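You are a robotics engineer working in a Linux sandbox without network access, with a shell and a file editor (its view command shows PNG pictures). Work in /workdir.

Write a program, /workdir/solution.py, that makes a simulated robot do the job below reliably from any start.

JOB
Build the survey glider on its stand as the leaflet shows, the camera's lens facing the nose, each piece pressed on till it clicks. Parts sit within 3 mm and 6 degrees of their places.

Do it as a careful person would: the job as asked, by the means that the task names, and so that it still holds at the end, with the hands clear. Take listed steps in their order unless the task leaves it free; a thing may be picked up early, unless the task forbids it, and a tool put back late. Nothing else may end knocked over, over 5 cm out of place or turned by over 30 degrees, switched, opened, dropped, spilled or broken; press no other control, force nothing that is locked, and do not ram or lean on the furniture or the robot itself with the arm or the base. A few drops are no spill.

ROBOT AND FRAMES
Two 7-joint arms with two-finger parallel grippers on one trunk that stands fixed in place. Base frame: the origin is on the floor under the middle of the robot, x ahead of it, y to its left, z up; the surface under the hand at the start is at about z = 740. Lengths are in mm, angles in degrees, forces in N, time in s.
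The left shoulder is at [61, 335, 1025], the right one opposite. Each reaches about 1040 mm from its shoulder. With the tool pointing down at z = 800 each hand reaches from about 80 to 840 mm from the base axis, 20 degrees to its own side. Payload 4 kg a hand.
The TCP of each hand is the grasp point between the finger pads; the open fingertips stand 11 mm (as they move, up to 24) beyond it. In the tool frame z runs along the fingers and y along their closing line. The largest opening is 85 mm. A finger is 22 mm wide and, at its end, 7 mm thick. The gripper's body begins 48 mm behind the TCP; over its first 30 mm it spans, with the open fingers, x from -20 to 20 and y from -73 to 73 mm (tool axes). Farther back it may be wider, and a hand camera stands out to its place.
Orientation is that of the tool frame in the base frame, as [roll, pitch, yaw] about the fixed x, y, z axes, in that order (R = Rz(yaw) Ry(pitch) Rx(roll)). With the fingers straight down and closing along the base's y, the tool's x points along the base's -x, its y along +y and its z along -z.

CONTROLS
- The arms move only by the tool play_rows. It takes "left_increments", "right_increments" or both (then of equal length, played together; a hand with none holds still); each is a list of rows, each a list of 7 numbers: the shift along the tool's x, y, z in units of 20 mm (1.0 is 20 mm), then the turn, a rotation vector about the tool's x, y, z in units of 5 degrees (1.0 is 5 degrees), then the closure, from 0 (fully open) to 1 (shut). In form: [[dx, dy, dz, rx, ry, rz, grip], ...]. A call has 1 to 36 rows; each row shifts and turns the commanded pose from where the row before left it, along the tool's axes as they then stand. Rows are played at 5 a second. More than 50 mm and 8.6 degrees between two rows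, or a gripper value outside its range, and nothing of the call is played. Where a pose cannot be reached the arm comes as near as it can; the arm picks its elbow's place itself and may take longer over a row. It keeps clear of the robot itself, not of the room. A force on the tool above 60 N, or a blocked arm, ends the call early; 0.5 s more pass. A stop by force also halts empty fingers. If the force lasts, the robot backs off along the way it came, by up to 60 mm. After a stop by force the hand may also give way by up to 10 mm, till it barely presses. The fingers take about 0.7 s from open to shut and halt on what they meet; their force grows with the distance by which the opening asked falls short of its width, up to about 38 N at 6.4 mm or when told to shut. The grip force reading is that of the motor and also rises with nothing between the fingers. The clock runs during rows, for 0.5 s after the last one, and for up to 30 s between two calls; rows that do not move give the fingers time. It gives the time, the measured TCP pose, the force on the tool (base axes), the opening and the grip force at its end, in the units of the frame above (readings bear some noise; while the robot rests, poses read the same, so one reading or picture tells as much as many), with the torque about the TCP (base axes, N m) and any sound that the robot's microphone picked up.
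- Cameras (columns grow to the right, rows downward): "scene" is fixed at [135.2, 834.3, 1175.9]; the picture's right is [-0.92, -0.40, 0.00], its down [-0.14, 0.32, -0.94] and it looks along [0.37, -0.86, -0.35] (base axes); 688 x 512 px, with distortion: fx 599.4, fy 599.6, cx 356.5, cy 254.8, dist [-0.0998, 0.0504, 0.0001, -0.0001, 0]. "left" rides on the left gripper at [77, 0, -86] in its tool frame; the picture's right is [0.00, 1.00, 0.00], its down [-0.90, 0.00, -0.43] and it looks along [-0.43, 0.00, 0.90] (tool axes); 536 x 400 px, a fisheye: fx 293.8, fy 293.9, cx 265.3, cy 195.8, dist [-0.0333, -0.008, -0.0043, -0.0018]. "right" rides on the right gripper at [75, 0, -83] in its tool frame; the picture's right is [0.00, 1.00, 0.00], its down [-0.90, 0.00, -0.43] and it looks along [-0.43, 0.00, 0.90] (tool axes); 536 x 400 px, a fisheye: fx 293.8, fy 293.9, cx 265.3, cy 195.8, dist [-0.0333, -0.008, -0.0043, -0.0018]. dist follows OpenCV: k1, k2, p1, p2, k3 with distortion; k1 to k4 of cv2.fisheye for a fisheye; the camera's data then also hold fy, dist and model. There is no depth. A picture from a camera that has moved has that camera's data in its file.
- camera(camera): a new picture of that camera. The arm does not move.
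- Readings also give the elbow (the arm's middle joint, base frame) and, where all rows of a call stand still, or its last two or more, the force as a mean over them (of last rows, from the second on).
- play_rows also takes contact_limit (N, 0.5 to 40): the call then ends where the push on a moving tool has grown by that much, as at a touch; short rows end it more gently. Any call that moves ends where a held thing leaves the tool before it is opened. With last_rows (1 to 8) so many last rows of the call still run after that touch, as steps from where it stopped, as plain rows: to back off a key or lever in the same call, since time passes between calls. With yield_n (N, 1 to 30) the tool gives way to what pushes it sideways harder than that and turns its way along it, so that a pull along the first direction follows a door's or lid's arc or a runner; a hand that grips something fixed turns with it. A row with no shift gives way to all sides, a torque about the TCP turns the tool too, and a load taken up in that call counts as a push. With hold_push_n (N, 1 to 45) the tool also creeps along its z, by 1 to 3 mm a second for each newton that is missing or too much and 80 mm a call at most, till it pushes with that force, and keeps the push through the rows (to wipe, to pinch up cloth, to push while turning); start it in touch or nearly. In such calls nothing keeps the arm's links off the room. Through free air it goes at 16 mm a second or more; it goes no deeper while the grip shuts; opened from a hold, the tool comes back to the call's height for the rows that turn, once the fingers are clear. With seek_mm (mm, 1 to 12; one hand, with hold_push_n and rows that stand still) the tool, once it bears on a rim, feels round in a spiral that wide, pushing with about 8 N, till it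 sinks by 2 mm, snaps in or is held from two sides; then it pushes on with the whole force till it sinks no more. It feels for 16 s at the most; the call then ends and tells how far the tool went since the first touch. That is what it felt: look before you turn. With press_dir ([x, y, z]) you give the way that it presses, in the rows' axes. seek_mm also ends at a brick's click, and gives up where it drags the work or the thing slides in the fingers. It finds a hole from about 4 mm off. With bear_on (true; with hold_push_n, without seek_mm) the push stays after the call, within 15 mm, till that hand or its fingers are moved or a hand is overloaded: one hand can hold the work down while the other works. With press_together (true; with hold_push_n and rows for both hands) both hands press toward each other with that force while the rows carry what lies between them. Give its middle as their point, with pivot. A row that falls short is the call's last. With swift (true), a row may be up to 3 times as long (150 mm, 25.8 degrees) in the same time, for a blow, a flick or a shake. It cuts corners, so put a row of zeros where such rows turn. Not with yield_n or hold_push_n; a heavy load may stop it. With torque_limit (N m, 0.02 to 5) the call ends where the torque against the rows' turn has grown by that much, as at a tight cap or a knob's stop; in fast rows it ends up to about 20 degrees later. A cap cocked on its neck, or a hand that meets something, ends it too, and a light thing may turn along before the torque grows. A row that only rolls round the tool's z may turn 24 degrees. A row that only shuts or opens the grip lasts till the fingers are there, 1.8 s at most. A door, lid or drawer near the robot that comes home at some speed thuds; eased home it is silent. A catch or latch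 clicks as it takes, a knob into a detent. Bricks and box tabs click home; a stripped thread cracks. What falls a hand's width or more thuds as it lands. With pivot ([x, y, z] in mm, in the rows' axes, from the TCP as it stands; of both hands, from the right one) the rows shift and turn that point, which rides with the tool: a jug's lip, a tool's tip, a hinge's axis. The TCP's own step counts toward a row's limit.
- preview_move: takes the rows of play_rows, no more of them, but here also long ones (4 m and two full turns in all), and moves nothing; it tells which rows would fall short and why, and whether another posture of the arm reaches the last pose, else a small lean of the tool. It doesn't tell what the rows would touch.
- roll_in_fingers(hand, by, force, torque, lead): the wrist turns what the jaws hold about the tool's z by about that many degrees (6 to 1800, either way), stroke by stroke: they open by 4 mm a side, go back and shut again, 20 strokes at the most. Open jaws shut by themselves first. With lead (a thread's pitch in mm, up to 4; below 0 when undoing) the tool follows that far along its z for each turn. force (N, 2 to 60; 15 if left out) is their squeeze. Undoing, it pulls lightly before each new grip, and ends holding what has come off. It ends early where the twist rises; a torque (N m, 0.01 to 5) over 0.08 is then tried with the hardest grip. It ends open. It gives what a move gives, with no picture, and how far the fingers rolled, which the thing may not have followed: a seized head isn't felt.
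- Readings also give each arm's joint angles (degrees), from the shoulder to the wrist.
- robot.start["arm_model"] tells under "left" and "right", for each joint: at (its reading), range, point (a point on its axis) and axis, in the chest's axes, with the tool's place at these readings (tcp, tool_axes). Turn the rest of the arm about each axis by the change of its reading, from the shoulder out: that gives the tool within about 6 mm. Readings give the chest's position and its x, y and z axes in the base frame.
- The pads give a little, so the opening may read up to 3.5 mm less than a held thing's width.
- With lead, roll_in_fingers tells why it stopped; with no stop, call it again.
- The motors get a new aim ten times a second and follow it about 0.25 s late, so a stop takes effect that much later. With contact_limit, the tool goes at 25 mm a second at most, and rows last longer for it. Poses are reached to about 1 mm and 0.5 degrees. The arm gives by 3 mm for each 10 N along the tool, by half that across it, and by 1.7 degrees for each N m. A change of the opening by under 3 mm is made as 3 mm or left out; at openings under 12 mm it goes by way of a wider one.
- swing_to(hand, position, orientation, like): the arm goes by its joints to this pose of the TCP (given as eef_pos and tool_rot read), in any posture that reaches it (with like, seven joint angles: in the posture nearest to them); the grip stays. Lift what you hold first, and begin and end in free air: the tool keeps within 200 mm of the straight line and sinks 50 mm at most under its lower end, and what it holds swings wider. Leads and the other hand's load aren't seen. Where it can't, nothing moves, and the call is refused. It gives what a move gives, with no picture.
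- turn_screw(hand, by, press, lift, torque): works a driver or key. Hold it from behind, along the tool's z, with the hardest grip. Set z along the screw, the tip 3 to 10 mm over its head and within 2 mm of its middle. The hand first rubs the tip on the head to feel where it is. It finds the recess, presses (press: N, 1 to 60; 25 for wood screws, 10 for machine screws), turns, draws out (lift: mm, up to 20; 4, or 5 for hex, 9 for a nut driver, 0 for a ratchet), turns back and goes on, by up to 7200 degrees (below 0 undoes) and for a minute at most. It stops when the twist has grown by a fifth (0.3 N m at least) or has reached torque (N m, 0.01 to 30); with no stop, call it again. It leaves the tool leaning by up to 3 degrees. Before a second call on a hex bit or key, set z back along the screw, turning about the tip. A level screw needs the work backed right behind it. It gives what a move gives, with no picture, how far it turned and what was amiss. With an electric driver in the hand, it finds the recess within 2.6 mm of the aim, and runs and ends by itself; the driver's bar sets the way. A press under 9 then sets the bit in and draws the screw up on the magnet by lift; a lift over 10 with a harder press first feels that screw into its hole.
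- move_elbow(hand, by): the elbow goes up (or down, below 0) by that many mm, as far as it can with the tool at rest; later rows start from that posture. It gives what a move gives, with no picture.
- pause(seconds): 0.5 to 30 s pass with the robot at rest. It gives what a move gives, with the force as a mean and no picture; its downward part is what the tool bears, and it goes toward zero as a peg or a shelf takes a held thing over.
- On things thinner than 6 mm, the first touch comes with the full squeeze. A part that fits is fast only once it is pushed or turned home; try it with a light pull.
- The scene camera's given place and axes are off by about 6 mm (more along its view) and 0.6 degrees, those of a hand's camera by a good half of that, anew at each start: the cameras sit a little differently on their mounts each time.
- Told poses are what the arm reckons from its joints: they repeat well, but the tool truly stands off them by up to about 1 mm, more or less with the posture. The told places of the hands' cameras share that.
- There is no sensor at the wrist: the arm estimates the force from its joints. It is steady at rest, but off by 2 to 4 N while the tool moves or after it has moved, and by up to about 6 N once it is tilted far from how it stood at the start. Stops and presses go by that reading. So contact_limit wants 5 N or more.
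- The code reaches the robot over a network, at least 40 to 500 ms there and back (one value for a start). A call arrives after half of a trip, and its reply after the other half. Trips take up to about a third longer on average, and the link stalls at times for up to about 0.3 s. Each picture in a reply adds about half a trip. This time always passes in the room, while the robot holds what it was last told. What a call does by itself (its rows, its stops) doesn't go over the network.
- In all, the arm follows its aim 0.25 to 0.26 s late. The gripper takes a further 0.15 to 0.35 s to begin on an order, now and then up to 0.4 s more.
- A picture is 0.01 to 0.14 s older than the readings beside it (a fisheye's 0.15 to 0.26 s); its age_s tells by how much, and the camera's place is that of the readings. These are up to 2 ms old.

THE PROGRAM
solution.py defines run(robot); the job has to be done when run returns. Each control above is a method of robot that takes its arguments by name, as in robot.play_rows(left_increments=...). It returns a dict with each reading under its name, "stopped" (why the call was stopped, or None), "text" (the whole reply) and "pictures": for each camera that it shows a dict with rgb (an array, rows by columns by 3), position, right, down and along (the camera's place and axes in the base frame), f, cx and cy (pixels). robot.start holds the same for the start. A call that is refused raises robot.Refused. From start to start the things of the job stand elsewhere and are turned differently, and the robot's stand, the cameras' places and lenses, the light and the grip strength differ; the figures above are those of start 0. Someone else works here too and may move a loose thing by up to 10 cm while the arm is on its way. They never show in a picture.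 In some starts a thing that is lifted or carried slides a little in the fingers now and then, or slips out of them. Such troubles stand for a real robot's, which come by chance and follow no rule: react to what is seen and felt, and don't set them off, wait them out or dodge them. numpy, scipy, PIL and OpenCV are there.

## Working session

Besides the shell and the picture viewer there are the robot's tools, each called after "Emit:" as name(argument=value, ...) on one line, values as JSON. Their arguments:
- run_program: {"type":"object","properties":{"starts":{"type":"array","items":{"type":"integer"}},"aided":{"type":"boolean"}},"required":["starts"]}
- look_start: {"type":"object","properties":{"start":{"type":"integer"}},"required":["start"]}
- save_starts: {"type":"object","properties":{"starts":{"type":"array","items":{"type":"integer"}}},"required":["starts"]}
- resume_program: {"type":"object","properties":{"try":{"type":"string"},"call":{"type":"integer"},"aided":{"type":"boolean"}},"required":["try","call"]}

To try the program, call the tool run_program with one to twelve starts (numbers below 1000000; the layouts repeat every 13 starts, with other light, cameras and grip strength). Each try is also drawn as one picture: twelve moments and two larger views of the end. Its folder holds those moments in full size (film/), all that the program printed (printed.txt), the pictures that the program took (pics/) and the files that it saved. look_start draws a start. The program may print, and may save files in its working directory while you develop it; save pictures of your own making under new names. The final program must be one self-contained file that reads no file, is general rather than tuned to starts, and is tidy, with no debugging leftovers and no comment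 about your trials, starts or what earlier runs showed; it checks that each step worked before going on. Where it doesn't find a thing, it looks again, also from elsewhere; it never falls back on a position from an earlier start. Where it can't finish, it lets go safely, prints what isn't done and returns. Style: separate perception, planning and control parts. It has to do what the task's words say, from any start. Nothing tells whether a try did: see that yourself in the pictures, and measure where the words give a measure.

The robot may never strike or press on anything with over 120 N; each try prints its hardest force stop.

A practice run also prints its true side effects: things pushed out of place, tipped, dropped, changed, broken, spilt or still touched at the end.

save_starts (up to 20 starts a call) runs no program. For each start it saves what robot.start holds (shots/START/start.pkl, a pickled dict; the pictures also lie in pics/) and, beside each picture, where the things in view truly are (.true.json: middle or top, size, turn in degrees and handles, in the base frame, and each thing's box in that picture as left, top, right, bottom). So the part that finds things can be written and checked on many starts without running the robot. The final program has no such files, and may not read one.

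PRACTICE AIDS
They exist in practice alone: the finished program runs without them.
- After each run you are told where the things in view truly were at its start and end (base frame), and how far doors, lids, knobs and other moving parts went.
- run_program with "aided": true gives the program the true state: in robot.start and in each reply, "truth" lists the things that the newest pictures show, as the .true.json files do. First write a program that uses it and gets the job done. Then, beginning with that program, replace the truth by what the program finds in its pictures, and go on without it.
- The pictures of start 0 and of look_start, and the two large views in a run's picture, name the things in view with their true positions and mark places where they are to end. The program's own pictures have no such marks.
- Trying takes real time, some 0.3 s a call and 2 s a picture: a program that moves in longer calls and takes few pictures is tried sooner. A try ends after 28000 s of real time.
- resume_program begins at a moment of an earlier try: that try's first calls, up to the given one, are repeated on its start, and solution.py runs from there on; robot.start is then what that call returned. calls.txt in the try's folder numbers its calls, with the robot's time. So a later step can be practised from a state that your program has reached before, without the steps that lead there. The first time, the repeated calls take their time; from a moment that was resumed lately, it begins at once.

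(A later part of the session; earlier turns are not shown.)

```bash
cd /workdir && cat src/g_job.py
```

```text
# ======================================================================================================
# The job
# ======================================================================================================

SURVEY_STATIONS = [(560, 340), (450, 220), (570, 100), (440, -10)]
MOST_ASKEW = 1.7  # How far the play on its pins may shift a seated piece's middle.


class GiveUp(Exception):
    """The job can't be finished."""


class Mover:
    """Takes the hands through the scene."""

    def __init__(self, robot):
        self.rig = Rig(robot)
        self.eyes, self.scene = Eyes(self.rig), Scene(self.rig)

    def holds(self, hand):
        return bool(self.scene.hold) and self.scene.hold.hand == hand

    def go(self, hand, goal, step=40.0, **options):
        """One straight move, which has to arrive, and with the held piece."""
        arrived = self.rig.move(hand, goal, step, **options)
        if self.scene.hold and self.rig.opening(self.scene.hold.hand) < 1.5:
            raise Slip("the fingers are empty")
        if not arrived:
            raise Mishap(f"the {hand} hand did not get where it should")

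    @contextlib.contextmanager
    def attempt(self, hand, tool):
        """Notes a setback at this pose if what it encloses fails, other than by a slip."""
        try:
            yield
        except Mishap as mishap:
            self.scene.setbacks += [] if isinstance(mishap, Slip) else [(hand, tool)]
            raise

    def route(self, hand, goal, opening=0.0):
        """The legs of a clear way to a pose that the arm can follow, or None."""
        self.rig.lift_elbow(hand)
        ways = routes(self.scene, hand, goal, max(self.rig.opening(hand), opening))
        return next((legs for legs in ways if self.rig.can_go(hand, legs)), None)

    def travel(self, hand, goal, opening=0.0, legs=None):
        """Goes to a pose by a clear way, and brings empty fingers to an opening."""
        rig, scene, widest = self.rig, self.scene, gripper(max(self.rig.opening(hand), opening))
        with self.attempt(hand, goal):
            legs = legs or self.route(hand, goal, opening)
            for which in (other(hand), hand):
                if not legs and not self.parked(which) and (which == hand or not self.holds(which)):
                    self.park(which)
                    legs = self.route(hand, goal, opening)
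            if not legs:
                raise Mishap(f"there is no clear way for the {hand} hand")
            for leg, roll in legs:
                if opening and gap(widest, rig.tool(hand), scene.obstacles() + scene.hand(other(hand))) > 8:
                    rig.order_opening(hand, opening)
                self.go(hand, leg, 20 if self.holds(hand) else 40, roll=roll)
                rig.lift_elbow(hand)
        if opening and abs(rig.opening(hand) - opening) > 4:
            rig.set_opening(hand, opening)

    def parked(self, hand):
        return apart(self.rig.tool(hand), home(hand))[0] < 15

    def park(self, hand):
        """Takes a hand home, and its arm back to the easy posture."""
        rig = self.rig
        if not self.parked(hand):
            legs = self.route(hand, home(hand)) or next(routes(self.scene, hand, home(hand), rig.opening(hand)), [])
            for leg, roll in legs:
                if not rig.move(hand, leg, roll=roll):
                    break
                rig.lift_elbow(hand)
            self.rise(hand, 1030)
        if not self.parked(hand) or np.abs(rig.joints(hand) - posture(hand, home(hand)).joints).max() > 45:
            rig.swing(hand, home(hand))
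        if not self.parked(hand):
            raise Mishap(f"the {hand} hand can't get home")

    def rise(self, hand, height):
        tool = self.rig.tool(hand)
        if tool[2, 3] < height - 5:
            self.rig.move(hand, shift(Z * (height - tool[2, 3])) @ tool)


class Finder(Mover):
    """Finds out where things are, and keeps track of them."""

    def __init__(self, robot):
        super().__init__(robot)
        self.false_finds, self.last_sighting, self.searched = [], np.zeros(3), False

    def lose(self, piece, last_place):
        piece.place, self.last_sighting, self.searched = None, last_place[:3, 3], False

    def survey(self):
        """Brings the hands home, calibrates the cameras and finds the board, the leaflet and the kit."""
        rig, eyes, scene = self.rig, self.eyes, self.scene
        views = {hand: [eyes.view(hand, rig.reading["pictures"][hand])] for hand in SIDE}
        for hand in SIDE:
            self.rise(hand, 1070)
        for hand in ("right", "left", "right"):
            if not self.parked(hand) and not rig.swing(hand, home(hand)):
                rig.move(hand, home(hand))
        for aside in (0, 70):
            for hand in SIDE:
                for x, y in SURVEY_STATIONS:
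                    rig.move(hand, pose(home(hand)[:3, :3], (x - aside, (y + aside) * SIDE[hand], 1040 + aside / 2)))
                    views[hand].append(eyes.view(hand))
                rig.move(hand, home(hand))
            scene.board = eyes.calibrate(views)
            if scene.board is not None:
                scene.leaflet = find_leaflet(views["left"] + views["right"], scene.board)
                self.identify(views["left"] + views["right"], POSSIBLE)
                return
        raise GiveUp("the board is nowhere to be seen")

    def identify(self, views, least):
        """Looks for the stand and the pieces, where these are missing, in some views; least is the belief needed.

        Gives the spots at which a piece may lie, but with less than that belief.
        """
        scene, spots = self.scene, []
        if scene.base is None:
            for _, _, place in discover([STAND], views, scene.things(), scene.board):
                bodies = [glider_body(scene.built, place @ twin) for twin in STAND.twins]
                for body in bodies:
                    fit([body], best_views(views, body.shape, body.place), scene.surroundings())
                best = max(bodies, key=lambda body: body.evidence)
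                scene.base = best.place if best.support > least - 0.07 else None
        for _, group in itertools.groupby(scene.missing(), lambda piece: piece.kind.colour):
            wanted = [piece.kind for piece in group]
            for trust, kind, place in discover(wanted, views, scene.things() + self.false_finds, scene.board):
                if trust >= least:
                    scene.locate(next(piece for piece in scene.missing() if piece.kind is kind), place)
                else:
                    spots.append(apply(place, kind.shape.centre))
        return spots

    def look_from(self, stations):
        """The views from those of some (hand, pose) that an empty hand can get to."""
        views = []
        for hand, tool in stations:
            self.park(other(hand))
            if not self.holds(hand) and (legs := self.route(hand, tool, FULL_OPENING)):
                self.travel(hand, tool, FULL_OPENING, legs)
                views.append(self.eyes.view(hand))
        return views

    def search(self):
        """Looks for what is missing from more and more places, first near where it was last seen.

        A spot at which it may lie is looked at from near by.
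        """
        scene, views, inspected, self.searched = self.scene, [], [], True
        for stations, least in zip(search_rounds(scene, self.last_sighting), (LIKELY, POSSIBLE)):
            for station in stations:
                views += self.look_from([station])
                for spot in self.identify(views[-5:], SURE) if len(views) > 1 else ():
                    if all(np.linalg.norm(spot - earlier) > 40 for earlier in inspected):
                        inspected.append(spot)
                        near = self.look_from(close_stations(spot))
                        self.identify(near, SURE)
                        views += near
                if station is stations[-1]:
                    self.identify(views, least)
                if scene.base is not None and not scene.missing():
                    return
        if self.false_finds:
            self.false_finds = []
            self.identify(views, POSSIBLE)

    def track(self, target, views):
        """Measures a lying piece and its neighbours again. Raises a Mishap if one of them is no longer there."""
        scene, expected = self.scene, target.place
        near = [piece for piece in scene.lying()
                if gap(piece.kind.shape, piece.place, [(target.kind.shape, expected)], 60) < 60]
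        for piece in sorted(near, key=lambda piece: piece is not target):
            things = scene.things(but=[piece])
            body = (lying_body(piece.kind, piece.place, views, scene.board, things) if piece is target
                    else remeasure(piece.kind, piece.place, views, things))
            support = min(body.support, support_in(body, views[-1]) + 0.1)
            if (support > fair_support(piece.kind, body.place, things) and body.seen > 30 if piece is target
                    else support > 0.8 and body.seen > 60):
                scene.locate(piece, brought_to_rest(piece.kind, body, views[-1], scene.board, things))
            elif piece is target or support < 0.25 and body.seen > 150:
                self.lose(piece, piece.place)
                self.identify(views[-1:], LIKELY)
                if piece.place is None:
                    self.false_finds += [(piece.kind.shape, expected)] if piece is target and support < 0.35 else []
                    raise Mishap(f"the {piece.kind.name} is no longer where it was seen")

    def sight_glider(self, views, in_the_way):
        """Measures the glider in a view from each hand, and with it how far the second arm disagrees with the first."""
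        scene = self.scene
        glider = glider_body(scene.built, scene.base)
        fit([glider], views, scene.surroundings() + [in_the_way], (12, 6, 3, 2), [(views[1:], OTHER_ARM_SLACK)])
        scene.base = glider.place if glider.support > 0.25 else None
        if scene.base is None:
            raise Mishap("the stand is no longer where it was seen")

    def sight_held(self, *hands, with_glider=False):
        """Measures the held piece, and the glider if asked, with these hands' cameras.

        Gives the piece's pose as the first of these hands has to take it, since the arms don't quite agree.
        """
        scene, hold, views = self.scene, self.scene.hold, [self.eyes.view(hand) for hand in hands]
        kind, own = hold.piece.kind, views[hands.index(hold.hand)]
        if with_glider:
            self.sight_glider(views, (kind.shape, own.tool @ hold.inside))
        body, inside = held_body(kind, hold.inside, own, views, scene.things(), [] if with_glider else views[1:])
        mix_up = mix_up_of(kind, body, scene.things()) if len(views) > 1 and not hold.passed else None
        if mix_up is not None:
            hold.inside = inside @ mix_up
            raise Mishap(f"the {kind.name} is held another way round than was thought")
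        if body.support <= 0.3:
            hold.doubtful = True
            raise Mishap(f"the {kind.name} doesn't sit in the fingers as it should")
        hold.inside = inside
        return body.place

    def sight_seated(self, step, seat, hand):
        """The pose in the beam's frame of a piece that has been let go on its seat, or None if it isn't there."""
        scene, views = self.scene, [self.eyes.view(hand), self.eyes.view(other(hand))]
        self.sight_glider(views, (step.kind.shape, scene.base @ seat))
        body = seated_body(step, scene.base @ seat, views, scene.things())
        there = body.support > 0.4 and min(support_in(body, view) for view in views) > 0.23
        return inverse(scene.base) @ body.place if there else None


@dataclass
class Placing:
    """A piece that has been brought to its seat, and is not yet known to sit there; heard counts the sounds before."""
    hold: Hold
    seat: np.ndarray
    heard: int


class Builder(Finder):
    """Builds the glider."""

    def __init__(self, robot):
        super().__init__(robot)
        self.moved_aside, self.pushed_from, self.placing = [], [], None

    def build(self):
        self.survey()
        while self.scene.to_do:
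            self.carry_out(self.scene.to_do[0])

    def carry_out(self, step):
        """Does whatever brings a step nearer, in the scene as it is, till its piece is seated."""
        scene, mishaps = self.scene, 0
        for _ in range(40):
            try:
                self.advance(step)
            except Mishap as mishap:
                print(f"{step.name}: {mishap}")
                mishaps += 1
                self.recover(mishap, start_afresh=mishaps % 3 == 0)
            if step not in scene.to_do:
                return print(f"{step.name}: done")
            if mishaps > 9:
                break
        raise GiveUp(f"{step.name}: too many tries")

    def advance(self, step):
        scene, hold, planner = self.scene, self.scene.hold, StepPlanner(self.scene, step)
        if scene.base is None:
            self.search()
        if scene.base is None:
            raise GiveUp("the stand is nowhere to be seen")
        if not hold:
            return self.confirm(step) if self.placing else self.fetch(step)
        self.placing = None
        use = hold.grip.use if hold.piece.kind is step.kind and not hold.doubtful else SHIFTING
        if use == PRESSING and (seating := planner.seating(hold.hand, hold.inside, hold.grip.width)):
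            return self.seat(step, seating.seat)
        near = self.rig.tool(hold.hand)[:3, 3]
        if use != SHIFTING and (meeting := planner.meeting(hold.hand, hold.inside, hold.grip.width, near)):
            return self.hand_over(meeting)
        return self.put_down()

    def recover(self, mishap, start_afresh):
        """Takes the empty hands home.

        To start afresh, a held piece is taken there too and then put down, and one that was let go without a click
        is looked for anew.
        """
        scene = self.scene
        if scene.hold and isinstance(mishap, Slip):
            self.lose(scene.hold.piece, self.rig.tool(scene.hold.hand))
            scene.hold = None
        if scene.hold and start_afresh:
            scene.hold.doubtful = True
        elif self.placing and start_afresh and not self.clicked():
            self.lose(self.placing.hold.piece, self.rig.tool(self.placing.hold.hand))
            self.placing = None
        for hand in sorted(SIDE, key=self.holds):
            if start_afresh or not self.holds(hand):
                with contextlib.suppress(Mishap):
                    self.park(hand)

    def fetch(self, step):
        """Picks up a piece for a step. First moves aside one that is or would be in the way, or pushes it clear."""
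        scene, planner = self.scene, StepPlanner(self.scene, step)
        needed = all(piece.place is None for piece in scene.loose if piece.kind is step.kind)
        if scene.missing() and (needed or not self.searched):
            self.search()
        wanted = [piece for piece in scene.lying() if piece.kind is step.kind]
        if not wanted:
            raise GiveUp(f"the {step.kind.name} is nowhere to be seen")
        movable = [piece for piece in scene.lying() if piece not in self.moved_aside]
        aside = overshadowed(scene, step, [piece for piece in movable if piece not in wanted])
        fallen = [piece for piece in wanted if gap(piece.kind.shape, piece.place, scene.glider()) < 3]
        plan = None if aside else planner.pick(fallen) or planner.pick(wanted)
        if not aside and (not plan or plan.cost > NUDGING_COST):
            aside = blocking(scene, wanted, movable)
        if aside:
            self.take(plan_pick(scene, [aside]))
            if scene.hold:
                self.moved_aside.append(aside)
                self.put_down()
        elif (not plan or plan.cost > PUSHING_COST) and (push := self.push_for(wanted)):
            self.push_clear(push)
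        elif plan:
            self.take(plan, planner.sequel)
        else:
            for piece in wanted:
                self.false_finds.append((piece.kind.shape, piece.place))
                self.lose(piece, piece.place)
            raise Mishap(f"the fingers can't get at the {step.kind.name}")

    def push_for(self, pieces):
        """The best push for one of these pieces, other than one that two pushes have left as it lay; or None."""
        return cheapest(plan_push(self.scene, piece) for piece in pieces
                        if sum(similar(piece.kind, piece.place, place) for place in self.pushed_from) < 2)

    def push_clear(self, push):
        """Gently pushes a piece along the board with shut fingers. It then has to be looked for anew."""
        scene, rig, hand, piece = self.scene, self.rig, push.hand, push.piece
        self.park(hand)
        self.park(other(hand))
        rig.set_opening(hand, 0)
        self.travel(hand, backed_off(push.tool, 0, scene.things()))
        if rig.move(hand, push.tool, 12, contact_limit=8):
            rig.move(hand, shift(push.way) @ push.tool, 8, contact_limit=8)
        clear = backed_off(shift(-5 * unit(push.way)) @ rig.tool(hand), 0, scene.things())
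        scene.setbacks.append((hand, push.tool))
        self.pushed_from.append(piece.place)
        self.lose(piece, shift(push.way) @ piece.place)
        self.go(hand, clear, 20)

    def take(self, plan, sequel=None):
        """Looks at a lying piece from near by, grips it and lifts it; or leaves it, if it lies worse than thought."""
        scene, rig, hand, piece = self.scene, self.rig, plan.hand, plan.piece
        whole_cost, own_cost, views = plan.cost, approach(scene, hand, piece, plan.grasp).cost, []
        self.park(other(hand))
        self.travel(hand, lookout(scene, hand, plan), FULL_OPENING)
        for _ in range(3):
            views = views[-1:] + [self.eyes.view(hand)]
            self.track(piece, views)
            plan = approach(scene, hand, piece, plan.grasp)
            if not plan or plan.cost > own_cost + 1:
                if not (plan := plan_pick(scene, [piece], [hand], whole_cost + 4, sequel)):
                    return
                own_cost = approach(scene, hand, piece, plan.grasp).cost
            if len(views) > 1 and on_line(rig.tool(hand), plan.tool) and abs(rig.opening(hand) - plan.opening) < 4:
                break
            self.travel(hand, backed_off(plan.tool, plan.opening, scene.things()), plan.opening)
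        self.close_on(hand, piece.kind, plan.tool, plan.grasp.grip.width)
        scene.hold = Hold(hand, piece, gripped(plan.grasp, inverse(rig.tool(hand)) @ piece.place), plan.grasp.grip)
        piece.place, self.false_finds = None, []
        self.go(hand, way_out(scene, hand), 15)
        self.sight_held(hand)

    def close_on(self, hand, kind, tool, width):
        """Goes in gently and grips. Backs out again if the fingers meet something, or don't find that width."""
        rig, start, opening = self.rig, self.rig.tool(hand), self.rig.opening(hand)
        if rig.move(hand, tool, 12, contact_limit=10):
            with contextlib.suppress(Slip):
                rig.set_opening(hand, 0)
                if 0.94 * width < rig.opening(hand) < width + 4:
                    return
            rig.set_opening(hand, opening)
        rig.move(hand, start, 15)
        self.scene.setbacks.append((hand, tool))
        raise Mishap(f"the fingers did not get hold of the {kind.name}")

    def let_go(self, hand, width, things):
        """Opens the fingers a little, and draws them back till they are clear of these things."""
        self.rig.set_opening(hand, width + 11)
        self.go(hand, backed_off(self.rig.tool(hand), width + 11, things), 20)

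    def hand_over(self, meeting):
        """Holds the piece out, and has the other hand take it."""
        scene, rig, hold, grasp = self.scene, self.rig, self.scene.hold, meeting.grasp
        giver, taker, kind, opening = hold.hand, other(hold.hand), hold.piece.kind, grasp.grip.width + 14
        self.travel(giver, meeting.place @ inverse(hold.inside))
        place = rig.tool(giver) @ hold.inside
        for _ in range(3):
            self.travel(taker, backed_off(place @ grasp.tool, opening, scene.hand(giver)), opening)
            place = self.sight_held(taker, giver)
            if on_line(rig.tool(taker), place @ grasp.tool):
                break
        if min(gap(gripper(o), grasp.tool, [(gripper(hold.grip.width), inverse(hold.inside))])
               for o in (grasp.grip.width, opening)) < 1:
            raise Mishap(f"the {kind.name} has shifted in the fingers")
        self.close_on(taker, kind, place @ grasp.tool, grasp.grip.width)
        scene.hold = Hold(taker, hold.piece, gripped(grasp, inverse(rig.tool(taker)) @ place), grasp.grip, True)
        self.let_go(giver, hold.grip.width, scene.hand(taker))
        self.sight_held(taker, giver)

    def put_down(self):
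        """Lays the held piece on a free spot of the board."""
        scene, rig, hold = self.scene, self.rig, self.scene.hold
        self.park(other(hold.hand))
        spot = plan_put_down(scene, 30, 12) or plan_put_down(scene, 15, 5)
        if not spot:
            raise GiveUp(f"there is no room to put the {hold.piece.kind.name} down")
        tool = spot.place @ inverse(hold.inside)
        tool = shift(Z * max(0, -gap(gripper(hold.grip.width), tool, [(GROUND, scene.board)]))) @ tool
        self.travel(hold.hand, shift(Z * (40 if hold.doubtful else 20)) @ tool)
        rig.move(hold.hand, shift(-Z) @ tool, 6, contact_limit=6)
        hold.piece.place, scene.hold = spot.place, None
        self.let_go(hold.hand, hold.grip.width, scene.things())

    def seat(self, step, seat):
        """Brings the held piece to its seat, presses it on and lets go."""
        scene, rig, hold = self.scene, self.rig, self.scene.hold
        free, above = other(hold.hand), self.over(seat, step.stroke + 18)
        if SIDE[free] * (rig.tool(free) - above)[1, 3] < 40:
            self.park(free)
        self.travel(hold.hand, above)
        self.placing = Placing(hold, seat, len(rig.sounds))
        self.watch(free, apply(scene.base @ seat, Z * (step.stroke + 5)))
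        with self.attempt(hold.hand, self.over(seat, 0)):
            self.insert(step, seat)
        self.release()

    def release(self):
        scene, hold = self.scene, self.scene.hold
        place, scene.hold = self.rig.tool(hold.hand) @ hold.inside, None
        self.let_go(hold.hand, hold.grip.width, scene.things() + [(hold.piece.kind.shape, place)])

    def clicked(self):
        """Whether the piece that is being placed has snapped on, and has not popped off again."""
        return self.rig.sounds[self.placing.heard:][-1:] == ["snap"]

    def confirm(self, step):
        """Makes sure that a piece which has been let go has clicked and sits where it should; else presses it again."""
        scene, rig, hold, seat = self.scene, self.rig, self.placing.hold, self.placing.seat
        hand, grasp, holds_fast = hold.hand, nearest_grasp(hold).tool, False
        if self.parked(hand):
            self.travel(hand, shift(Z * (step.stroke + 50)) @ scene.base @ seat @ grasp, hold.grip.width + 11)
            self.watch(other(hand), apply(scene.base @ seat, Z * 20))
        for presses in range(5):
            place = self.sight_seated(step, seat, hand)
            if place is None or np.linalg.norm((place - seat)[:2, 3]) > 6 or apart(place, seat)[1] > 20:
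                self.placing = None
                self.lose(hold.piece, scene.base @ seat)
                raise Mishap(f"the {step.kind.name} is not on its seat")
            error = offset(seat, place)
            askew = np.linalg.norm((offset(seat, place, step.kind.shape.centre) - error)[:2])
            in_place = np.linalg.norm(error[:2]) < 4.5 and error[2] < 2.5 and np.linalg.norm(error[3:]) < 5
            if in_place and (askew <= MOST_ASKEW or presses > 1) and (self.clicked() or holds_fast):
                self.placing = None
                return scene.mark_done(step, hold.piece, seat)
            if presses < 4:
                place = scene.base @ pose(seat[:3, :3], place[:3, 3])
                self.close_on(hand, step.kind, place @ grasp, hold.grip.width)
                scene.hold = replace(hold, inside=inverse(rig.tool(hand)) @ place)
                if in_place and askew > MOST_ASKEW:
                    rig.move(hand, turn(-Z * error[5], place[:3, 3]) @ rig.aim[hand])
                if presses == 3 and not self.clicked():
                    holds_fast = self.try_pull(step, seat, error[2])
                rig.push_down(hand, max(error[2], 0))
                self.release()
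        raise Mishap(f"the {step.kind.name} does not go home")

    def try_pull(self, step, seat, height):
        """Pulls lightly at a piece that has not clicked. A loose one may be the wrong way round, and is taken off."""
        rig, hold = self.rig, self.scene.hold
        start = rig.tool(hold.hand)
        rig.move(hold.hand, shift(Z * 12) @ start, 3, contact_limit=10 if height < 2.5 else 22)
        if self.height_over(seat) < height + 4:
            return rig.move(hold.hand, start, 3)
        hold.doubtful = True
        self.go(hold.hand, self.over(seat, step.stroke + 15), 6)
        raise Mishap(f"the {step.kind.name} does not click")

    def over(self, seat, height):
        """The tool's pose that has the held piece at a height over its seat."""
        return self.scene.base @ shift(Z * height) @ seat @ inverse(self.scene.hold.inside)

    def watch(self, hand, point):
        """Brings the free hand to where its camera sees a point from the side; if it can't, it looks on from home."""
        other_eye = apply(self.rig.tool(other(hand)), self.eyes.mount[other(hand)][:3, 3])
        for _ in range(2):
            for _ in range(4):
                tool = next(viewpoints(self.scene, hand, self.eyes.mount[hand], point, other_eye), home(hand))
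                if legs := self.route(hand, tool, FULL_OPENING):
                    return self.travel(hand, tool, FULL_OPENING, legs)
                self.scene.setbacks.append((hand, tool))
            self.park(hand)

    def insert(self, step, seat):
        """Lines the held piece up and presses, till it has gone on."""
        rig, hand = self.rig, self.scene.hold.hand
        for seek in (3, 5, 7):
            for height in (9, 4):
                self.height_over(seat)
                self.go(hand, self.over(shift(Y * step.aside) @ seat, step.stroke + height), 6)
            rig.feel_in(hand, seek)
            if self.clicked():
                return
            if (height := self.height_over(seat)) < step.stroke - 5:
                return self.push_home(step, seat, height)
            self.go(hand, shift(Z * 16) @ rig.tool(hand), 8)
        raise Mishap(f"the {step.kind.name} does not go on")

    def push_home(self, step, seat, height):
        """Eases a piece that has gone on without a click, sets it straight and pushes again."""
        hand = self.scene.hold.hand
        for aside in (2 * step.aside, 3 * step.aside):
            self.rig.move(hand, self.over(shift(Y * aside * (height > 3)) @ seat, height + 2), 4)
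            self.rig.push_down(hand, height + 2)
            if self.clicked() or (height := self.height_over(seat)) < 3:
                return

    def height_over(self, seat):
        """Measures the held piece and the glider with both cameras; gives the piece's height over its seat."""
        hand = self.scene.hold.hand
        place = self.sight_held(hand, other(hand), with_glider=True)
        return (inverse(self.scene.base) @ place - seat)[2, 3]

    def withdraw(self):
        """Puts down what is still held, and takes the hands clear."""
        if self.scene.hold and self.scene.base is not None:
            with contextlib.suppress(Mishap, GiveUp):
                self.put_down()
        for hand in SIDE if self.scene.leaflet is not None else ():
            with contextlib.suppress(Mishap):
                self.park(hand)


def run(robot):
    builder = Builder(robot)
    try:
        builder.build()
    except (GiveUp, Mishap) as reason:
        print(f"Stopping: {reason}.")
    builder.withdraw()
    left = [step.name for step in builder.scene.to_do]
    print("Not done: " + ", ".join(left) + "." if left else "The glider is built.")
```

```bash
cd /workdir && cat dev/fin.py dev/hooks.py dev/build.py dev/under.py; cat runs/035_start67/printed.txt
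```

```text
"""offline views of a run of the final build (no pickles): fin=Final('030_start56'); fin.view(n); fin.b"""
from views import *
def reading(tools,op=(85,85)):
    r={'t':0}
    for h,o in zip(SIDE,op):
        r[h+'_eef_pos']=tools[h][:3,3].tolist(); r[h+'_tool_rot']=Rotation.from_matrix(tools[h][:3,:3]).as_euler('xyz',degrees=True).tolist(); r[h+'_grip_width']=o
        p=posture(h,tools[h]); r[h+'_joint angles']=p.joints.tolist(); r[h+'_elbow']=p.elbow.tolist()
    return r
HOME={h:home(h) for h in SIDE}
class Final:
    def __init__(s,run):
        s.d=run_dir(run); s.start=int(s.d.split('start')[-1])
        fs=sorted(glob.glob(s.d+'/pics/*.json'),key=lambda f:int(os.path.basename(f).split('_')[0])); s.files=[f[:-5] for f in fs if not os.path.basename(f).startswith('000')]
        cams=[l.split() for l in open(s.d+'/calls.txt') if 'camera' in l and l.split()[0].isdigit()]; s.calls=[int(c[0]) for c in cams]; s.times=[float(c[1]) for c in cams]
        cache=s.d+'/fin.pkl'
        if os.path.exists(cache): st=pickle.load(open(cache,'rb')); s.told=st['told']; s.b=builder(st); return
        s.told={}
        for h,i in (('left',0),('right',4)):
            x,y=SURVEY_STATIONS[0]; s.told[h]=inverse(pose(home(h)[:3,:3],(x,y*SIDE[h],1040)))@Eyes.camera(s.pic(i))
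        st=dict(reading=reading(HOME),told=s.told,mount=dict(s.told),green=dict.fromkeys(SIDE,BOARD_GREEN),board=None,leaflet=None,base=None,done=0,loose=[]); s.b=b=builder(st)
        vs=[s.view(i) for i in range(8)]; sc=b.scene=Scene(b.rig); V={h:[v for v in vs if v.hand==h] for h in SIDE}
        sc.board=b.eyes.calibrate(V); sc.leaflet=find_leaflet(vs,sc.board); b.identify(vs,POSSIBLE)
        st.update(reading=reading(HOME),mount=b.eyes.mount,green=b.eyes.green,board=sc.board,leaflet=sc.leaflet,base=sc.base,loose=[(p.kind.name,p.place) for p in sc.loose]); pickle.dump(st,open(cache,'wb')); s.b=builder(st)
    def pic(s,i):
        p=json.load(open(s.files[i]+'.json')); p['rgb']=np.array(Image.open(s.files[i]+'.png').convert('RGB')); return p
    def view(s,i,opening=85):
        p=s.pic(i); h=s.files[i].split('_')[-1]; old=s.b.rig.reading
        s.b.rig.reading=reading({**HOME,h:Eyes.camera(p)@inverse(s.told[h])},[opening if k==h else 85 for k in SIDE]); v=s.b.eyes.view(h,p); v.hand=h; v.t=s.times[i]; s.b.rig.reading=old; return v
    def between(s,t0,t1): return [s.view(i) for i,t in enumerate(s.times) if t0<=t<=t1]
    def stage(s,done,flip=False):
        sc=s.b.scene
        if flip: sc.base=sc.base@turn(Z*180)
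        for q in STEPS[:done]: sc.built.append((q.kind,q.seat)); sc.to_do.remove(q); sc.loose.remove(next(p for p in sc.loose if p.kind is q.kind))


# ---- DEV HOOKS ----
import pickle as _pk, time as _tm, traceback as _tb, os as _os
_LOG=open('log.txt','w'); _N=[0]; _B=[None]; _FITS=[]; _NF=[0]
def _log(*a): print(f"{_B[0].rig.reading['t']:6.1f}" if _B[0] else '',*a,file=_LOG,flush=True)
def _p(T): return f"{np.round(T[:3,3],1).tolist()}"
def _draw(traces,px=300,pad=14):
    traces=[t for t in traces if len(t.points)]
    if not traces: return np.zeros((px,px,3),np.uint8)
    v=traces[0].view; U=traces[0].pixels(); c=(U.min(0)+U.max(0))/2; half=max(45,(U.max(0)-U.min(0)).max()/2+pad+(25 if len(traces)>1 else 0)); s=px/2/half
    M=np.array([[s,0,px/2-s*c[0]],[0,s,px/2-s*c[1]]])
    im=cv2.warpAffine(v.rgb,M,(px,px),flags=cv2.INTER_CUBIC); im=(255*np.clip(im/260,0,1)**.75).astype(np.uint8)[:,:,::-1].copy()
    for t in traces:
        for u,e,w in zip(t.pixels(),t.edges,t.trust):
            q=u*s+M[:,2]; cv2.circle(im,(int(q[0]*8),int(q[1]*8)),6,(255,0,255) if t is traces[0] else (255,160,0),-1,cv2.LINE_AA,3)
    return im
def _shot(tag,bodies):
    views=[]
    for t in bodies[0].traces or []:
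        if t.view not in views: views.append(t.view)
    for v in views[-2:]:
        im=_draw([t for b in bodies for t in b.traces if t.view is v]); _N[0]+=1
        txt=f"{_N[0]} {tag} "+' '.join(f'{b.support:.2f}' for b in bodies)
        cv2.putText(im,txt,(4,14),0,.45,(0,0,0),3); cv2.putText(im,txt,(4,14),0,.45,(255,255,255),1)
        cv2.imwrite(f'ov_{_N[0]:04d}.jpg',im,[1,88])
    return _N[0]
_fit0=fit
def fit(bodies,*a,**k):
    _NF[0]+=1; _fit0(bodies,*a,**k); _FITS.append(list(bodies)); del _FITS[:-40]
def _wrap(cls,name,before=None,after=None):
    f=getattr(cls,name)
    def g(self,*a,**k):
        c=_tm.process_time(); st=before(self,*a,**k) if before else None
        try: r=f(self,*a,**k)
        except Exception as e:
            if not getattr(e,'_l',0): e._l=1; _log('  EXC',name,repr(e))
            if after and name.startswith('sight'): after(self,None,st,*a,**k)
            raise
        if after: after(self,r,st,*a,**k)
        return r
    setattr(cls,name,g)
def _g(g): return f"{g.grip.tips}{'XYZ'[np.abs(g.grip.closing).argmax()]} lean{g.family[1]}"
def _mv(self,r,st,hand,goal,*a,**k):
    d=apart(self.tool(hand),goal); dj=np.abs(self.joints(hand)-posture(hand,self.tool(hand)).joints).max()
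    if not r or self.reading['stopped'] or dj>75 or d[0]>2: _log('   move',hand,_p(goal),'off',np.round(d,1),'dj',round(dj),self.joints(hand).round().tolist(),(self.reading['stopped'] or '').split(';')[0][:90], [l for l in self.reading['text'].split('\n') if 'reach' in l or 'heard' in l])
_wrap(Rig,'move',after=_mv)
_wrap(Rig,'can_go',after=lambda s,r,st,h,legs:r or _log('   preview no',h,len(legs),_p(legs[-1][0]),_PV[0][:200]))
_PV=['']
_wrap(Builder,'watch',after=lambda s,r,st,h,p:_log('  watch',h,_p(s.rig.tool(h)),'eye',(apply(s.rig.tool(h),s.eyes.mount[h][:3,3])-p).round().tolist(),'setbacks',len(s.scene.setbacks)))
_wrap(Rig,'swing',after=lambda s,r,st,h,g:_log('   swing',h,r))
_play0=Rig.play
def _play(self,hand,rows,**o):
    t0=self.tool(hand)
    try: return _play0(self,hand,rows,**o)
    finally:
        R=self.reading; hl=[l for l in R['text'].split('\n') if 'heard' in l or 'since the first' in l]
        if 'hold_push_n' in o or o.get('contact_limit',0)>20: _log('   PRESS',o.get('hold_push_n'),o.get('seek_mm'),'moved',(self.tool(hand)[:3,3]-t0[:3,3]).round(1),'F',R[hand+'_contact_force'],'w',R[hand+'_grip_width'],hl,(R['stopped'] or '').split(': ',1)[-1].split(';')[0][:60])
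        elif hl or np.linalg.norm(R[hand+'_contact_force'])>9 or 'left the' in (R['stopped'] or ''): _log('   note',hand,_p(self.tool(hand)),'F',R[hand+'_contact_force'],'w',R[hand+'_grip_width'],hl,R['stopped'] or '')
Rig.play=_play
_wrap(Builder,'carry_out',before=lambda s,step:(_log('==',step.name,f'cpu {_tm.process_time():.0f}',f'mem {__import__("resource").getrusage(0).ru_maxrss//1000}'),_save(s)))
_wrap(Builder,'take',before=lambda s,p,q=None:_log(' take',p.hand,p.piece.kind.name,_p(p.piece.place),_g(p.grasp),f'c{p.cost:.1f} open{p.opening:.0f}','' if q else 'ASIDE'))
_wrap(Builder,'hand_over',before=lambda s,m:_log(' hand_over',_p(m.place),_g(m.grasp),f'c{m.cost:.1f}'))
_wrap(Builder,'put_down',before=lambda s:_log(' put_down'))
_wrap(Builder,'search',before=lambda s:_log(' search',[p.kind.name for p in s.scene.missing()]))
_wrap(Builder,'seat',before=lambda s,step,seat:_log(' seat',s.scene.hold.hand,_p(s.scene.base@seat)))
_wrap(Builder,'close_on',after=lambda s,r,st,h,k,t,w:_log('  closed',h,s.rig.opening(h),'for',w))
def _idf(s,r,st,views,least): 
    for p in st:
        _log('  found' if p.place is not None else '  not found',p.kind.name,_p(p.place) if p.place is not None else '',p.place[2,:3].round(2) if p.place is not None else '')
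_wrap(Builder,'identify',before=lambda s,*a:s.scene.missing(),after=_idf)
_rm0=remeasure; _RM=[]
def remeasure(kind,place,views,blockers):
    b=_rm0(kind,place,views,blockers); _RM.append((kind,place,b)); return b
_tr0=Builder.track
def _track(s,target,views):
    del _RM[:]
    try: _tr0(s,target,views)
    finally:
        if _RM:
            k,p,b=_RM[0]; n=_shot('track',[b]); _log(f'  track#{n}',' | '.join(f"{k.name} {b.support:.2f}/{support_in(b,views[-1]):.2f} d{(apply(b.place,k.shape.centre)-apply(p,k.shape.centre)).round(1).tolist()} a{apart(p,b.place)[1]:.0f}" for k,p,b in _RM[:4]))
Builder.track=_track
_hb0=held_body; _HB=[None]; _GB=[None]
def held_body(*a): n=_NF[0]; r=_hb0(*a); _HB[0]=r[0]; r[0].n=_NF[0]-n; return r
_rp0=mix_up_of; _RP=['']
def mix_up_of(kind,body,*a):
    r=_rp0(kind,body,*a); n=len(kind.mix_ups)
    if n: _RP[0]=f' flip{max(f[0].evidence for f in _FITS[-n:])-body.evidence:.0f}'
    return r
_gb0=glider_body
def glider_body(*a): _GB[0]=_gb0(*a); return _GB[0]
def _sh(s,r,st,*hands,with_glider=False):
    H=s.scene.hold; b=_HB[0]
    if b is None: _log('  held: glider lost',_GB[0].support,_shot('glider',[_GB[0]])); return
    bs=[b]
    if with_glider:
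        g=copy.copy(_GB[0]); g.traces=[copy.copy(t) for t in g.traces]; bs.append(g)
        for t,u in zip(g.traces,b.traces): t.view=u.view
    n=_shot('held',bs); d=H.inside@inverse(st[0]); x=''
    if with_glider and s.scene.base is not None:
        rel=inverse(s.scene.base)@b.place; x=f" G{g.support:.2f} d{(s.scene.base[:3,3]-st[1][:3,3]).round(1).tolist()} @{_p(rel)} tilt{angle(rel[:3,2],Z):.1f} yaw{np.degrees(np.arctan2(rel[1,0],rel[0,0])):.1f}"
    _log(f'  held#{n}',''.join(h[0] for h in hands),[round(support_in(b,t.view),2) for t in b.traces],f'n{b.n}',(apply(d,15*Z)-15*Z).round(1).tolist(),turn_between(np.eye(4),d).round(1).tolist(),x+_RP[0]); _RP[0]=''
def _shb(s,*a,**k): _HB[0]=None; return s.scene.hold.inside.copy(),s.scene.base
_wrap(Builder,'sight_held',before=_shb,after=_sh)
_sb0=seated_body
def seated_body(step,place,views,blockers):
    g=_GB[0]; b=_sb0(step,place,views,blockers); n=_shot('seated',[b,g]); _log(f'  seated#{n}',round(b.support,2),round(g.support,2),_p(inverse(place)@b.place),turn_between(place,b.place).round(1).tolist()); return b
def _state(s):
    sc=s.scene; H=sc.hold
    return dict(call=_CALLS[0],board=sc.board,leaflet=sc.leaflet,base=sc.base,done=len(STEPS)-len(sc.to_do),loose=[(p.kind.name,p.place) for p in sc.loose],told=s.eyes.told,mount=s.eyes.mount,green=s.eyes.green,aim=s.rig.aim,closure=s.rig.closure,
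        hold=H and (H.hand,sc.loose.index(H.piece),H.inside,[i for i,g in enumerate(H.piece.kind.grips) if g.tips==H.grip.tips and (g.closing==H.grip.closing).all()][0],H.passed),reading={k:v for k,v in s.rig.reading.items() if k!='pictures'})
_SF=open('sights.pkl','wb'); _PICS=[]
def _dumped(name):
    f=getattr(Builder,name)
    def g(s,*a,**k):
        st=_pk.dumps(_state(s)); n0=_N[0]; del _PICS[:]
        try: return f(s,*a,**k)
        finally: _pk.dump((name,n0+1,[STEPS.index(x) if isinstance(x,Step) else x for x in a],k,st,list(_PICS)),_SF); _SF.flush()
    setattr(Builder,name,g)
_dumped('sight_held'); _dumped('sight_seated')
_CALLS=[0]; _JF=open("calls.pkl","wb")
def _save(s):
    st=_state(s)
    _pk.dump(st,open(f'state_{st["done"]:02d}.pkl','wb')); _log('   state',st['done'],'call',_CALLS[0])
class _Counting:
    def __init__(s,r): s.__dict__['r']=r
    def __getattr__(s,n):
        f=getattr(s.r,n)
        if n in('play_rows','swing_to','camera','pause','preview_move','move_elbow'):
            def g(*a,**k):
                r=f(*a,**k); _CALLS[0]+=1
                if 'left_elbow' in r: _pk.dump((n,k,{q:v for q,v in r.items() if q!='pictures'}),_JF); _JF.flush()
                if n=='camera': _PICS.append({h:{**p,'rgb':cv2.imencode('.png',p['rgb'])[1]} for h,p in r['pictures'].items()})
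                if n=='preview_move': _PV[0]=r['text']
                if n=='move_elbow': _log('   elbow',k,r[k['hand']+'_joint angles'],r['stopped'] or '')
                return r
            return g
        return f
_init0=Builder.__init__
def _init(s,robot):
    if _STATE:
        st=_pk.loads(_STATE); _CALLS[0]=st['call']
        r=robot.play_rows(left_increments=[[0]*6+[st['closure']['left']]]); r['pictures']={h:robot.camera(camera=h)['pictures'][h] for h in SIDE}; robot.__dict__['start']=r
    _init0(s,robot); _B[0]=s
    if _STATE:
        sc=s.scene; sc.board,sc.leaflet,sc.base=st['board'],st['leaflet'],st['base']; sc.built+=[(q.kind,q.seat) for q in STEPS[:st['done']]]; sc.to_do=STEPS[st['done']:]
        sc.loose=[Piece([k for k in KINDS if k.name==n][0],p) for n,p in st['loose']]; s.eyes.told,s.eyes.mount,s.eyes.green=st['told'],st['mount'],st['green']; s.rig.aim,s.rig.closure=st['aim'] or s.rig.aim,st['closure']; s.survey=lambda:None
        if st.get('lost') is not None: s.last_sighting=st['lost']
        if st.get('hold'): h,i,ins,gi,ps=st['hold']; sc.hold=Hold(h,sc.loose[i],ins,sc.loose[i].kind.grips[gi],ps)
    if _UNTIL: s.scene.to_do=[q for q in s.scene.to_do]
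Builder.__init__=_init
_co0=Builder.carry_out
def _co(s,step):
    if _UNTIL is not None and STEPS.index(step)>=_UNTIL: _save(s); raise GiveUp('dev stop')
    return _co0(s,step)
Builder.carry_out=_co
_rc0=Builder.recover; _MIS=[0]
def _rc(s,m,**k):
    _MIS[0]+=1; _pk.dump(_state(s),open(f'mishap_{_MIS[0]}.pkl','wb'))
    if _MIS[0]>9: raise GiveUp('dev: too many mishaps')
    return _rc0(s,m,**k)
Builder.recover=_rc
_run0=run
def run(robot):
    try: _run0(_Counting(robot))
    except Exception: _tb.print_exc(file=_LOG); _LOG.flush(); raise
    _log('end cpu',round(_tm.process_time()))
"""build.py [final] | [until N] [state FILE]"""
import sys
names=['a_geometry','b_models','c_vision','c2_search','c3_measure','d_arms','e_plan','f_control','g_job']
s=''.join(open(f'/workdir/src/{n}.py').read() for n in names)
import re
s=re.sub(r'\n{2,}# =====',r'\n\n\n# =====',s)
a=sys.argv[1:]
if 'final' not in a:
    until=int(a[a.index('until')+1]) if 'until' in a else None
    state=open(a[a.index('state')+1],'rb').read() if 'state' in a else None
    s+=f'\n_UNTIL={until}\n_STATE={state!r}\n'+open('/workdir/dev/hooks.py').read()
if 'exp' in a: s+=open(a[a.index('exp')+1]).read()
open('/workdir/solution.py','w').write(s); compile(s,'solution.py','exec'); print(len(s.split('\n')),'lines')
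"""under.py N seed [kinds]: the wanted piece at random places near/under the wings; lists those without a pick"""
from views import *
import collections
N,seed=int(sys.argv[1]),int(sys.argv[2]); rng=np.random.default_rng(seed)
S={}
for f in sorted(glob.glob('/workdir/runs/0[12][0149]_*/state_*.pkl')):
    st=pickle.load(open(f,'rb'))
    if 8<=st['done']<14 and not st.get('hold') and st['base'] is not None: S[int(f.split('start')[1].split('/')[0])%13,st['done']]=st
keys=[k for k in sorted(S) if len(sys.argv)<4 or str(k[1]) in sys.argv[3:]]; C=collections.Counter(); print(sorted({k[0] for k in keys})); TT=0
from fin import reading,HOME
for i in range(N):
    k=keys[rng.integers(len(keys))]; sc=builder({**S[k],'reading':reading(HOME)}).scene; step=sc.to_do[0]; p=next(p for p in sc.loose if p.kind is step.kind); kind=p.kind
    shadows=[(shadow(s),sc.base) for s in STEPS[:k[1]] if s.kind in OVERHANGING]
    for _ in range(3000):
        up=kind.ups[0] if rng.random()<.6 else kind.ups[rng.integers(len(kind.ups))]
        place=sc.board@shift((rng.uniform(-140,140),rng.uniform(-280,280),0))@turn(Z*rng.uniform(0,360))@kind.resting(up)
        if gap(kind.shape,place,shadows,20)<8 and gap(kind.shape,place,sc.things(but=[p]))>1 and over_board(apply(place,kind.shape.centre),sc.board,-10): break
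    p.place=place; t=time.process_time(); pl=StepPlanner(sc,step).pick([p]); TT+=time.process_time()-t
    tag='none' if not pl else 'dear' if pl.cost>NUDGING_COST else 'ok'
    if not pl and blocking(sc,[p],sc.lying()): tag='aside'
    pu=None
    if tag!='aside' and (not pl or pl.cost>PUSHING_COST):
        t=time.process_time(); pu=plan_push(sc,p); t=time.process_time()-t
        if pu:
            legs=next(routes(sc,pu.hand,backed_off(pu.tool,0,sc.things()),0),None)
            p.place=shift(pu.way)@place; q=StepPlanner(sc,step).pick([p]); p.place=place
            print('   push',kind.name,'blind' if pl else '',pu.hand,(inverse(sc.base)[:3,:3]@pu.way)[:2].round(),'lean',round(angle(pu.tool[:3,2],-Z)),f'c{pu.cost:.1f} {t:.1f}s','route',legs and len(legs),'then',q and round(q.cost,1),flush=True); tag='push'
    C[tag]+=1
    if tag=='none': rel=inverse(sc.base)@place; print(k,kind.name,'board x',sc.board[0,3].round(),'at',apply(place,kind.shape.centre).round().tolist(),'rel',apply(rel,kind.shape.centre)[:2].round().tolist(),'up',np.round(up,1).tolist(),'yaw',np.degrees(np.arctan2(rel[1,0],rel[0,0])).round(),'foot',round(gap(kind.shape,place,foot_among(sc.things()),99)),flush=True)
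print(sorted(C.items()),f'{TT/N:.1f}s each')
beam on the stand: done
long pin in hole 3: done
long pin in hole 4: done
long pin in hole 8: done
long pin in hole 9: done
short pin in hole 1: done
short pin in hole 6: done
green-tipped wing: the piece has slipped out of the fingers
green-tipped wing: done
red-tipped wing: done
wing clamp: done
tailplane: the tailplane is no longer where it was seen
tailplane: the fingers can't get at the tailplane
Stopping: the tailplane is nowhere to be seen.
Not done: tailplane, fin, canopy, camera pod.
```

```bash
cd /workdir && ls runs/035_start67 runs/035_start67/film; awk '$1>=500 && $1<=560' runs/035_start67/calls.txt | cut -c1-150; tail -3 runs/035_start67/calls.txt | cut -c1-150; cat dev/views.py; cat dev/foot56.py
```

```text
runs/035_start67:
calls.txt
film
film.png
pics
printed.txt
solution.py

runs/035_start67/film:
00_0s.png
01_37s.png
02_89s.png
03_143s.png
04_208s.png
05_298s.png
06_414s.png
07_592s.png
08_812s.png
09_977s.png
10_1175s.png
11_1353s.png
500 825.0 s camera
501 827.0 s play_rows
502 836.6 s play_rows
503 837.7 s play_rows
504 839.5 s play_rows
505 841.1 s play_rows
506 841.3 s camera
507 841.7 s camera
508 842.4 s preview_move
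509 846.0 s play_rows
510 846.3 s preview_move
511 847.9 s play_rows
512 852.0 s play_rows
513 852.2 s camera
514 852.8 s preview_move
515 854.9 s play_rows
516 855.2 s camera
517 856.3 s preview_move
518 860.0 s play_rows
519 860.2 s preview_move
520 862.6 s play_rows
521 862.9 s camera
522 863.3 s preview_move
523 865.2 s play_rows
524 865.5 s camera
525 868.2 s preview_move
526 870.6 s play_rows
527 870.8 s camera
528 875.8 s preview_move
529 878.7 s play_rows
530 878.9 s camera
531 885.6 s preview_move
532 889.1 s play_rows
533 892.2 s swing_to
534 892.5 s preview_move
535 895.4 s play_rows
536 895.7 s camera
537 896.1 s preview_move
538 898.1 s play_rows
539 898.3 s camera
540 901.5 s preview_move
541 903.9 s play_rows
542 904.1 s camera
543 909.0 s preview_move
544 911.9 s play_rows
545 912.2 s camera
546 940.1 s preview_move
547 942.1 s play_rows
548 942.4 s preview_move
549 946.1 s play_rows
550 946.4 s camera
551 976.8 s preview_move
552 978.7 s play_rows
553 978.9 s camera
554 1009.3 s preview_move
555 1011.1 s play_rows
556 1011.3 s camera
557 1041.7 s preview_move
558 1043.6 s play_rows
559 1043.9 s camera
560 1074.3 s preview_move
591 1320.4 s camera
592 1350.8 s preview_move
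593 1353.0 s play_rows
from replay import *
from PIL import Image
class RunData:
    def __init__(s,run):
        s.d=run_dir(run); s.st=pickle.load(open(sorted(glob.glob(s.d+'/state_*.pkl'))[0],'rb'))
        s.reads=[r for n,k,r in records(s.d+'/calls.pkl')]; s.times={int(l.split()[0]):float(l.split()[1]) for l in open(s.d+'/calls.txt') if l.split()[0].isdigit()}
        s.pics={int(os.path.basename(f).split('_')[0]):f[:-5] for f in glob.glob(s.d+'/pics/*.json') if not os.path.basename(f).startswith('000')}
        cams=[int(l.split()[0]) for l in open(s.d+'/calls.txt') if 'camera' in l and l.split()[0].isdigit()]; s.pics=dict(zip(cams[-len(s.pics):] if len(cams)>len(s.pics)+3 else cams,[s.pics[n] for n in sorted(s.pics)]))
    def view(s,n):
        f=s.pics[n]; h=f.split('_')[-1]; p=json.load(open(f+'.json')); p['rgb']=np.array(Image.open(f+'.png').convert('RGB'))
        r=[r for r in s.reads if r['t']<=s.times[n]][-1]; b=builder({**s.st,'reading':r}); v=b.eyes.view(h,p); v.n=n; v.hand=h; return v
    def after(s,t,count=1):
        """views taken just after the reading at time t"""
        return [s.view(n) for n in sorted(s.pics) if s.times[n]>=t-.05][:count] if 0 else [s.view(n) for n in [n for n in sorted(s.pics) if s.times[n]>=t-.05][:count]]
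    def state(s,t):
        best=None
        for f in sorted(glob.glob(s.d+'/state_*.pkl')+glob.glob(s.d+'/mishap_*.pkl')):
            st=pickle.load(open(f,'rb'))
            if st['reading']['t']<=t and (best is None or st['reading']['t']>=best['reading']['t']): best=st
        return best
import sys; sys.path.insert(0,'/workdir/dev')
from fin import *
import sol
F=Final('030_start58'); F=Final('030_start56') if os.path.exists(run_dir('030_start56')+'/fin.pkl') else None; b=F.b; sc=b.scene; F.stage(6,flip=sc.base[0,0]>0)
for p in sc.loose:
    if p.kind is SHORT_PIN: p.place=None
V=F.between(645,665); g=glider_body(sc.built,sc.base); fit([g],V,sc.surroundings()); sc.base=g.place
ims=[]
_e=sol.explain
def ex(pixels,source,maps,known,board):
    r=_e(pixels,source,maps,known,board); spot=source.view.ground(pixels.mean(0),BOARD_TOP+8)
    if r and r[1].support>.35: k,q=r; A=carve(apply(q.place,k.core)[None],maps,known); print('     patch',len(pixels),spot.round(),'=>',round(q.support,2),round(q.seen),apply(q.place,k.shape.centre).round(1).tolist(),q.place[:3,2].round(2),f'c{A.mean():.2f}/p{(A>.2).mean():.2f}/z{(np.abs(A)<.01).mean():.2f}')
    elif np.linalg.norm(spot[:2]-(429,17))<50: print('     patch',len(pixels),spot.round(),r and r[1].support)
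    return r
sol.explain=ex
for t0,t1 in ((505,552),(645,665),(680,685),(690,703),(728,733),(738,742.5),(746,759),(765,784)):
    V=F.between(t0,t1); print('search',t0,len(V))
    r=discover([SHORT_PIN],V,sc.things(),sc.board,POSSIBLE)
    print([(apply(q.place,k.shape.centre).round(1).tolist(),q.place[:3,2].round(2)) for k,q in r])
```

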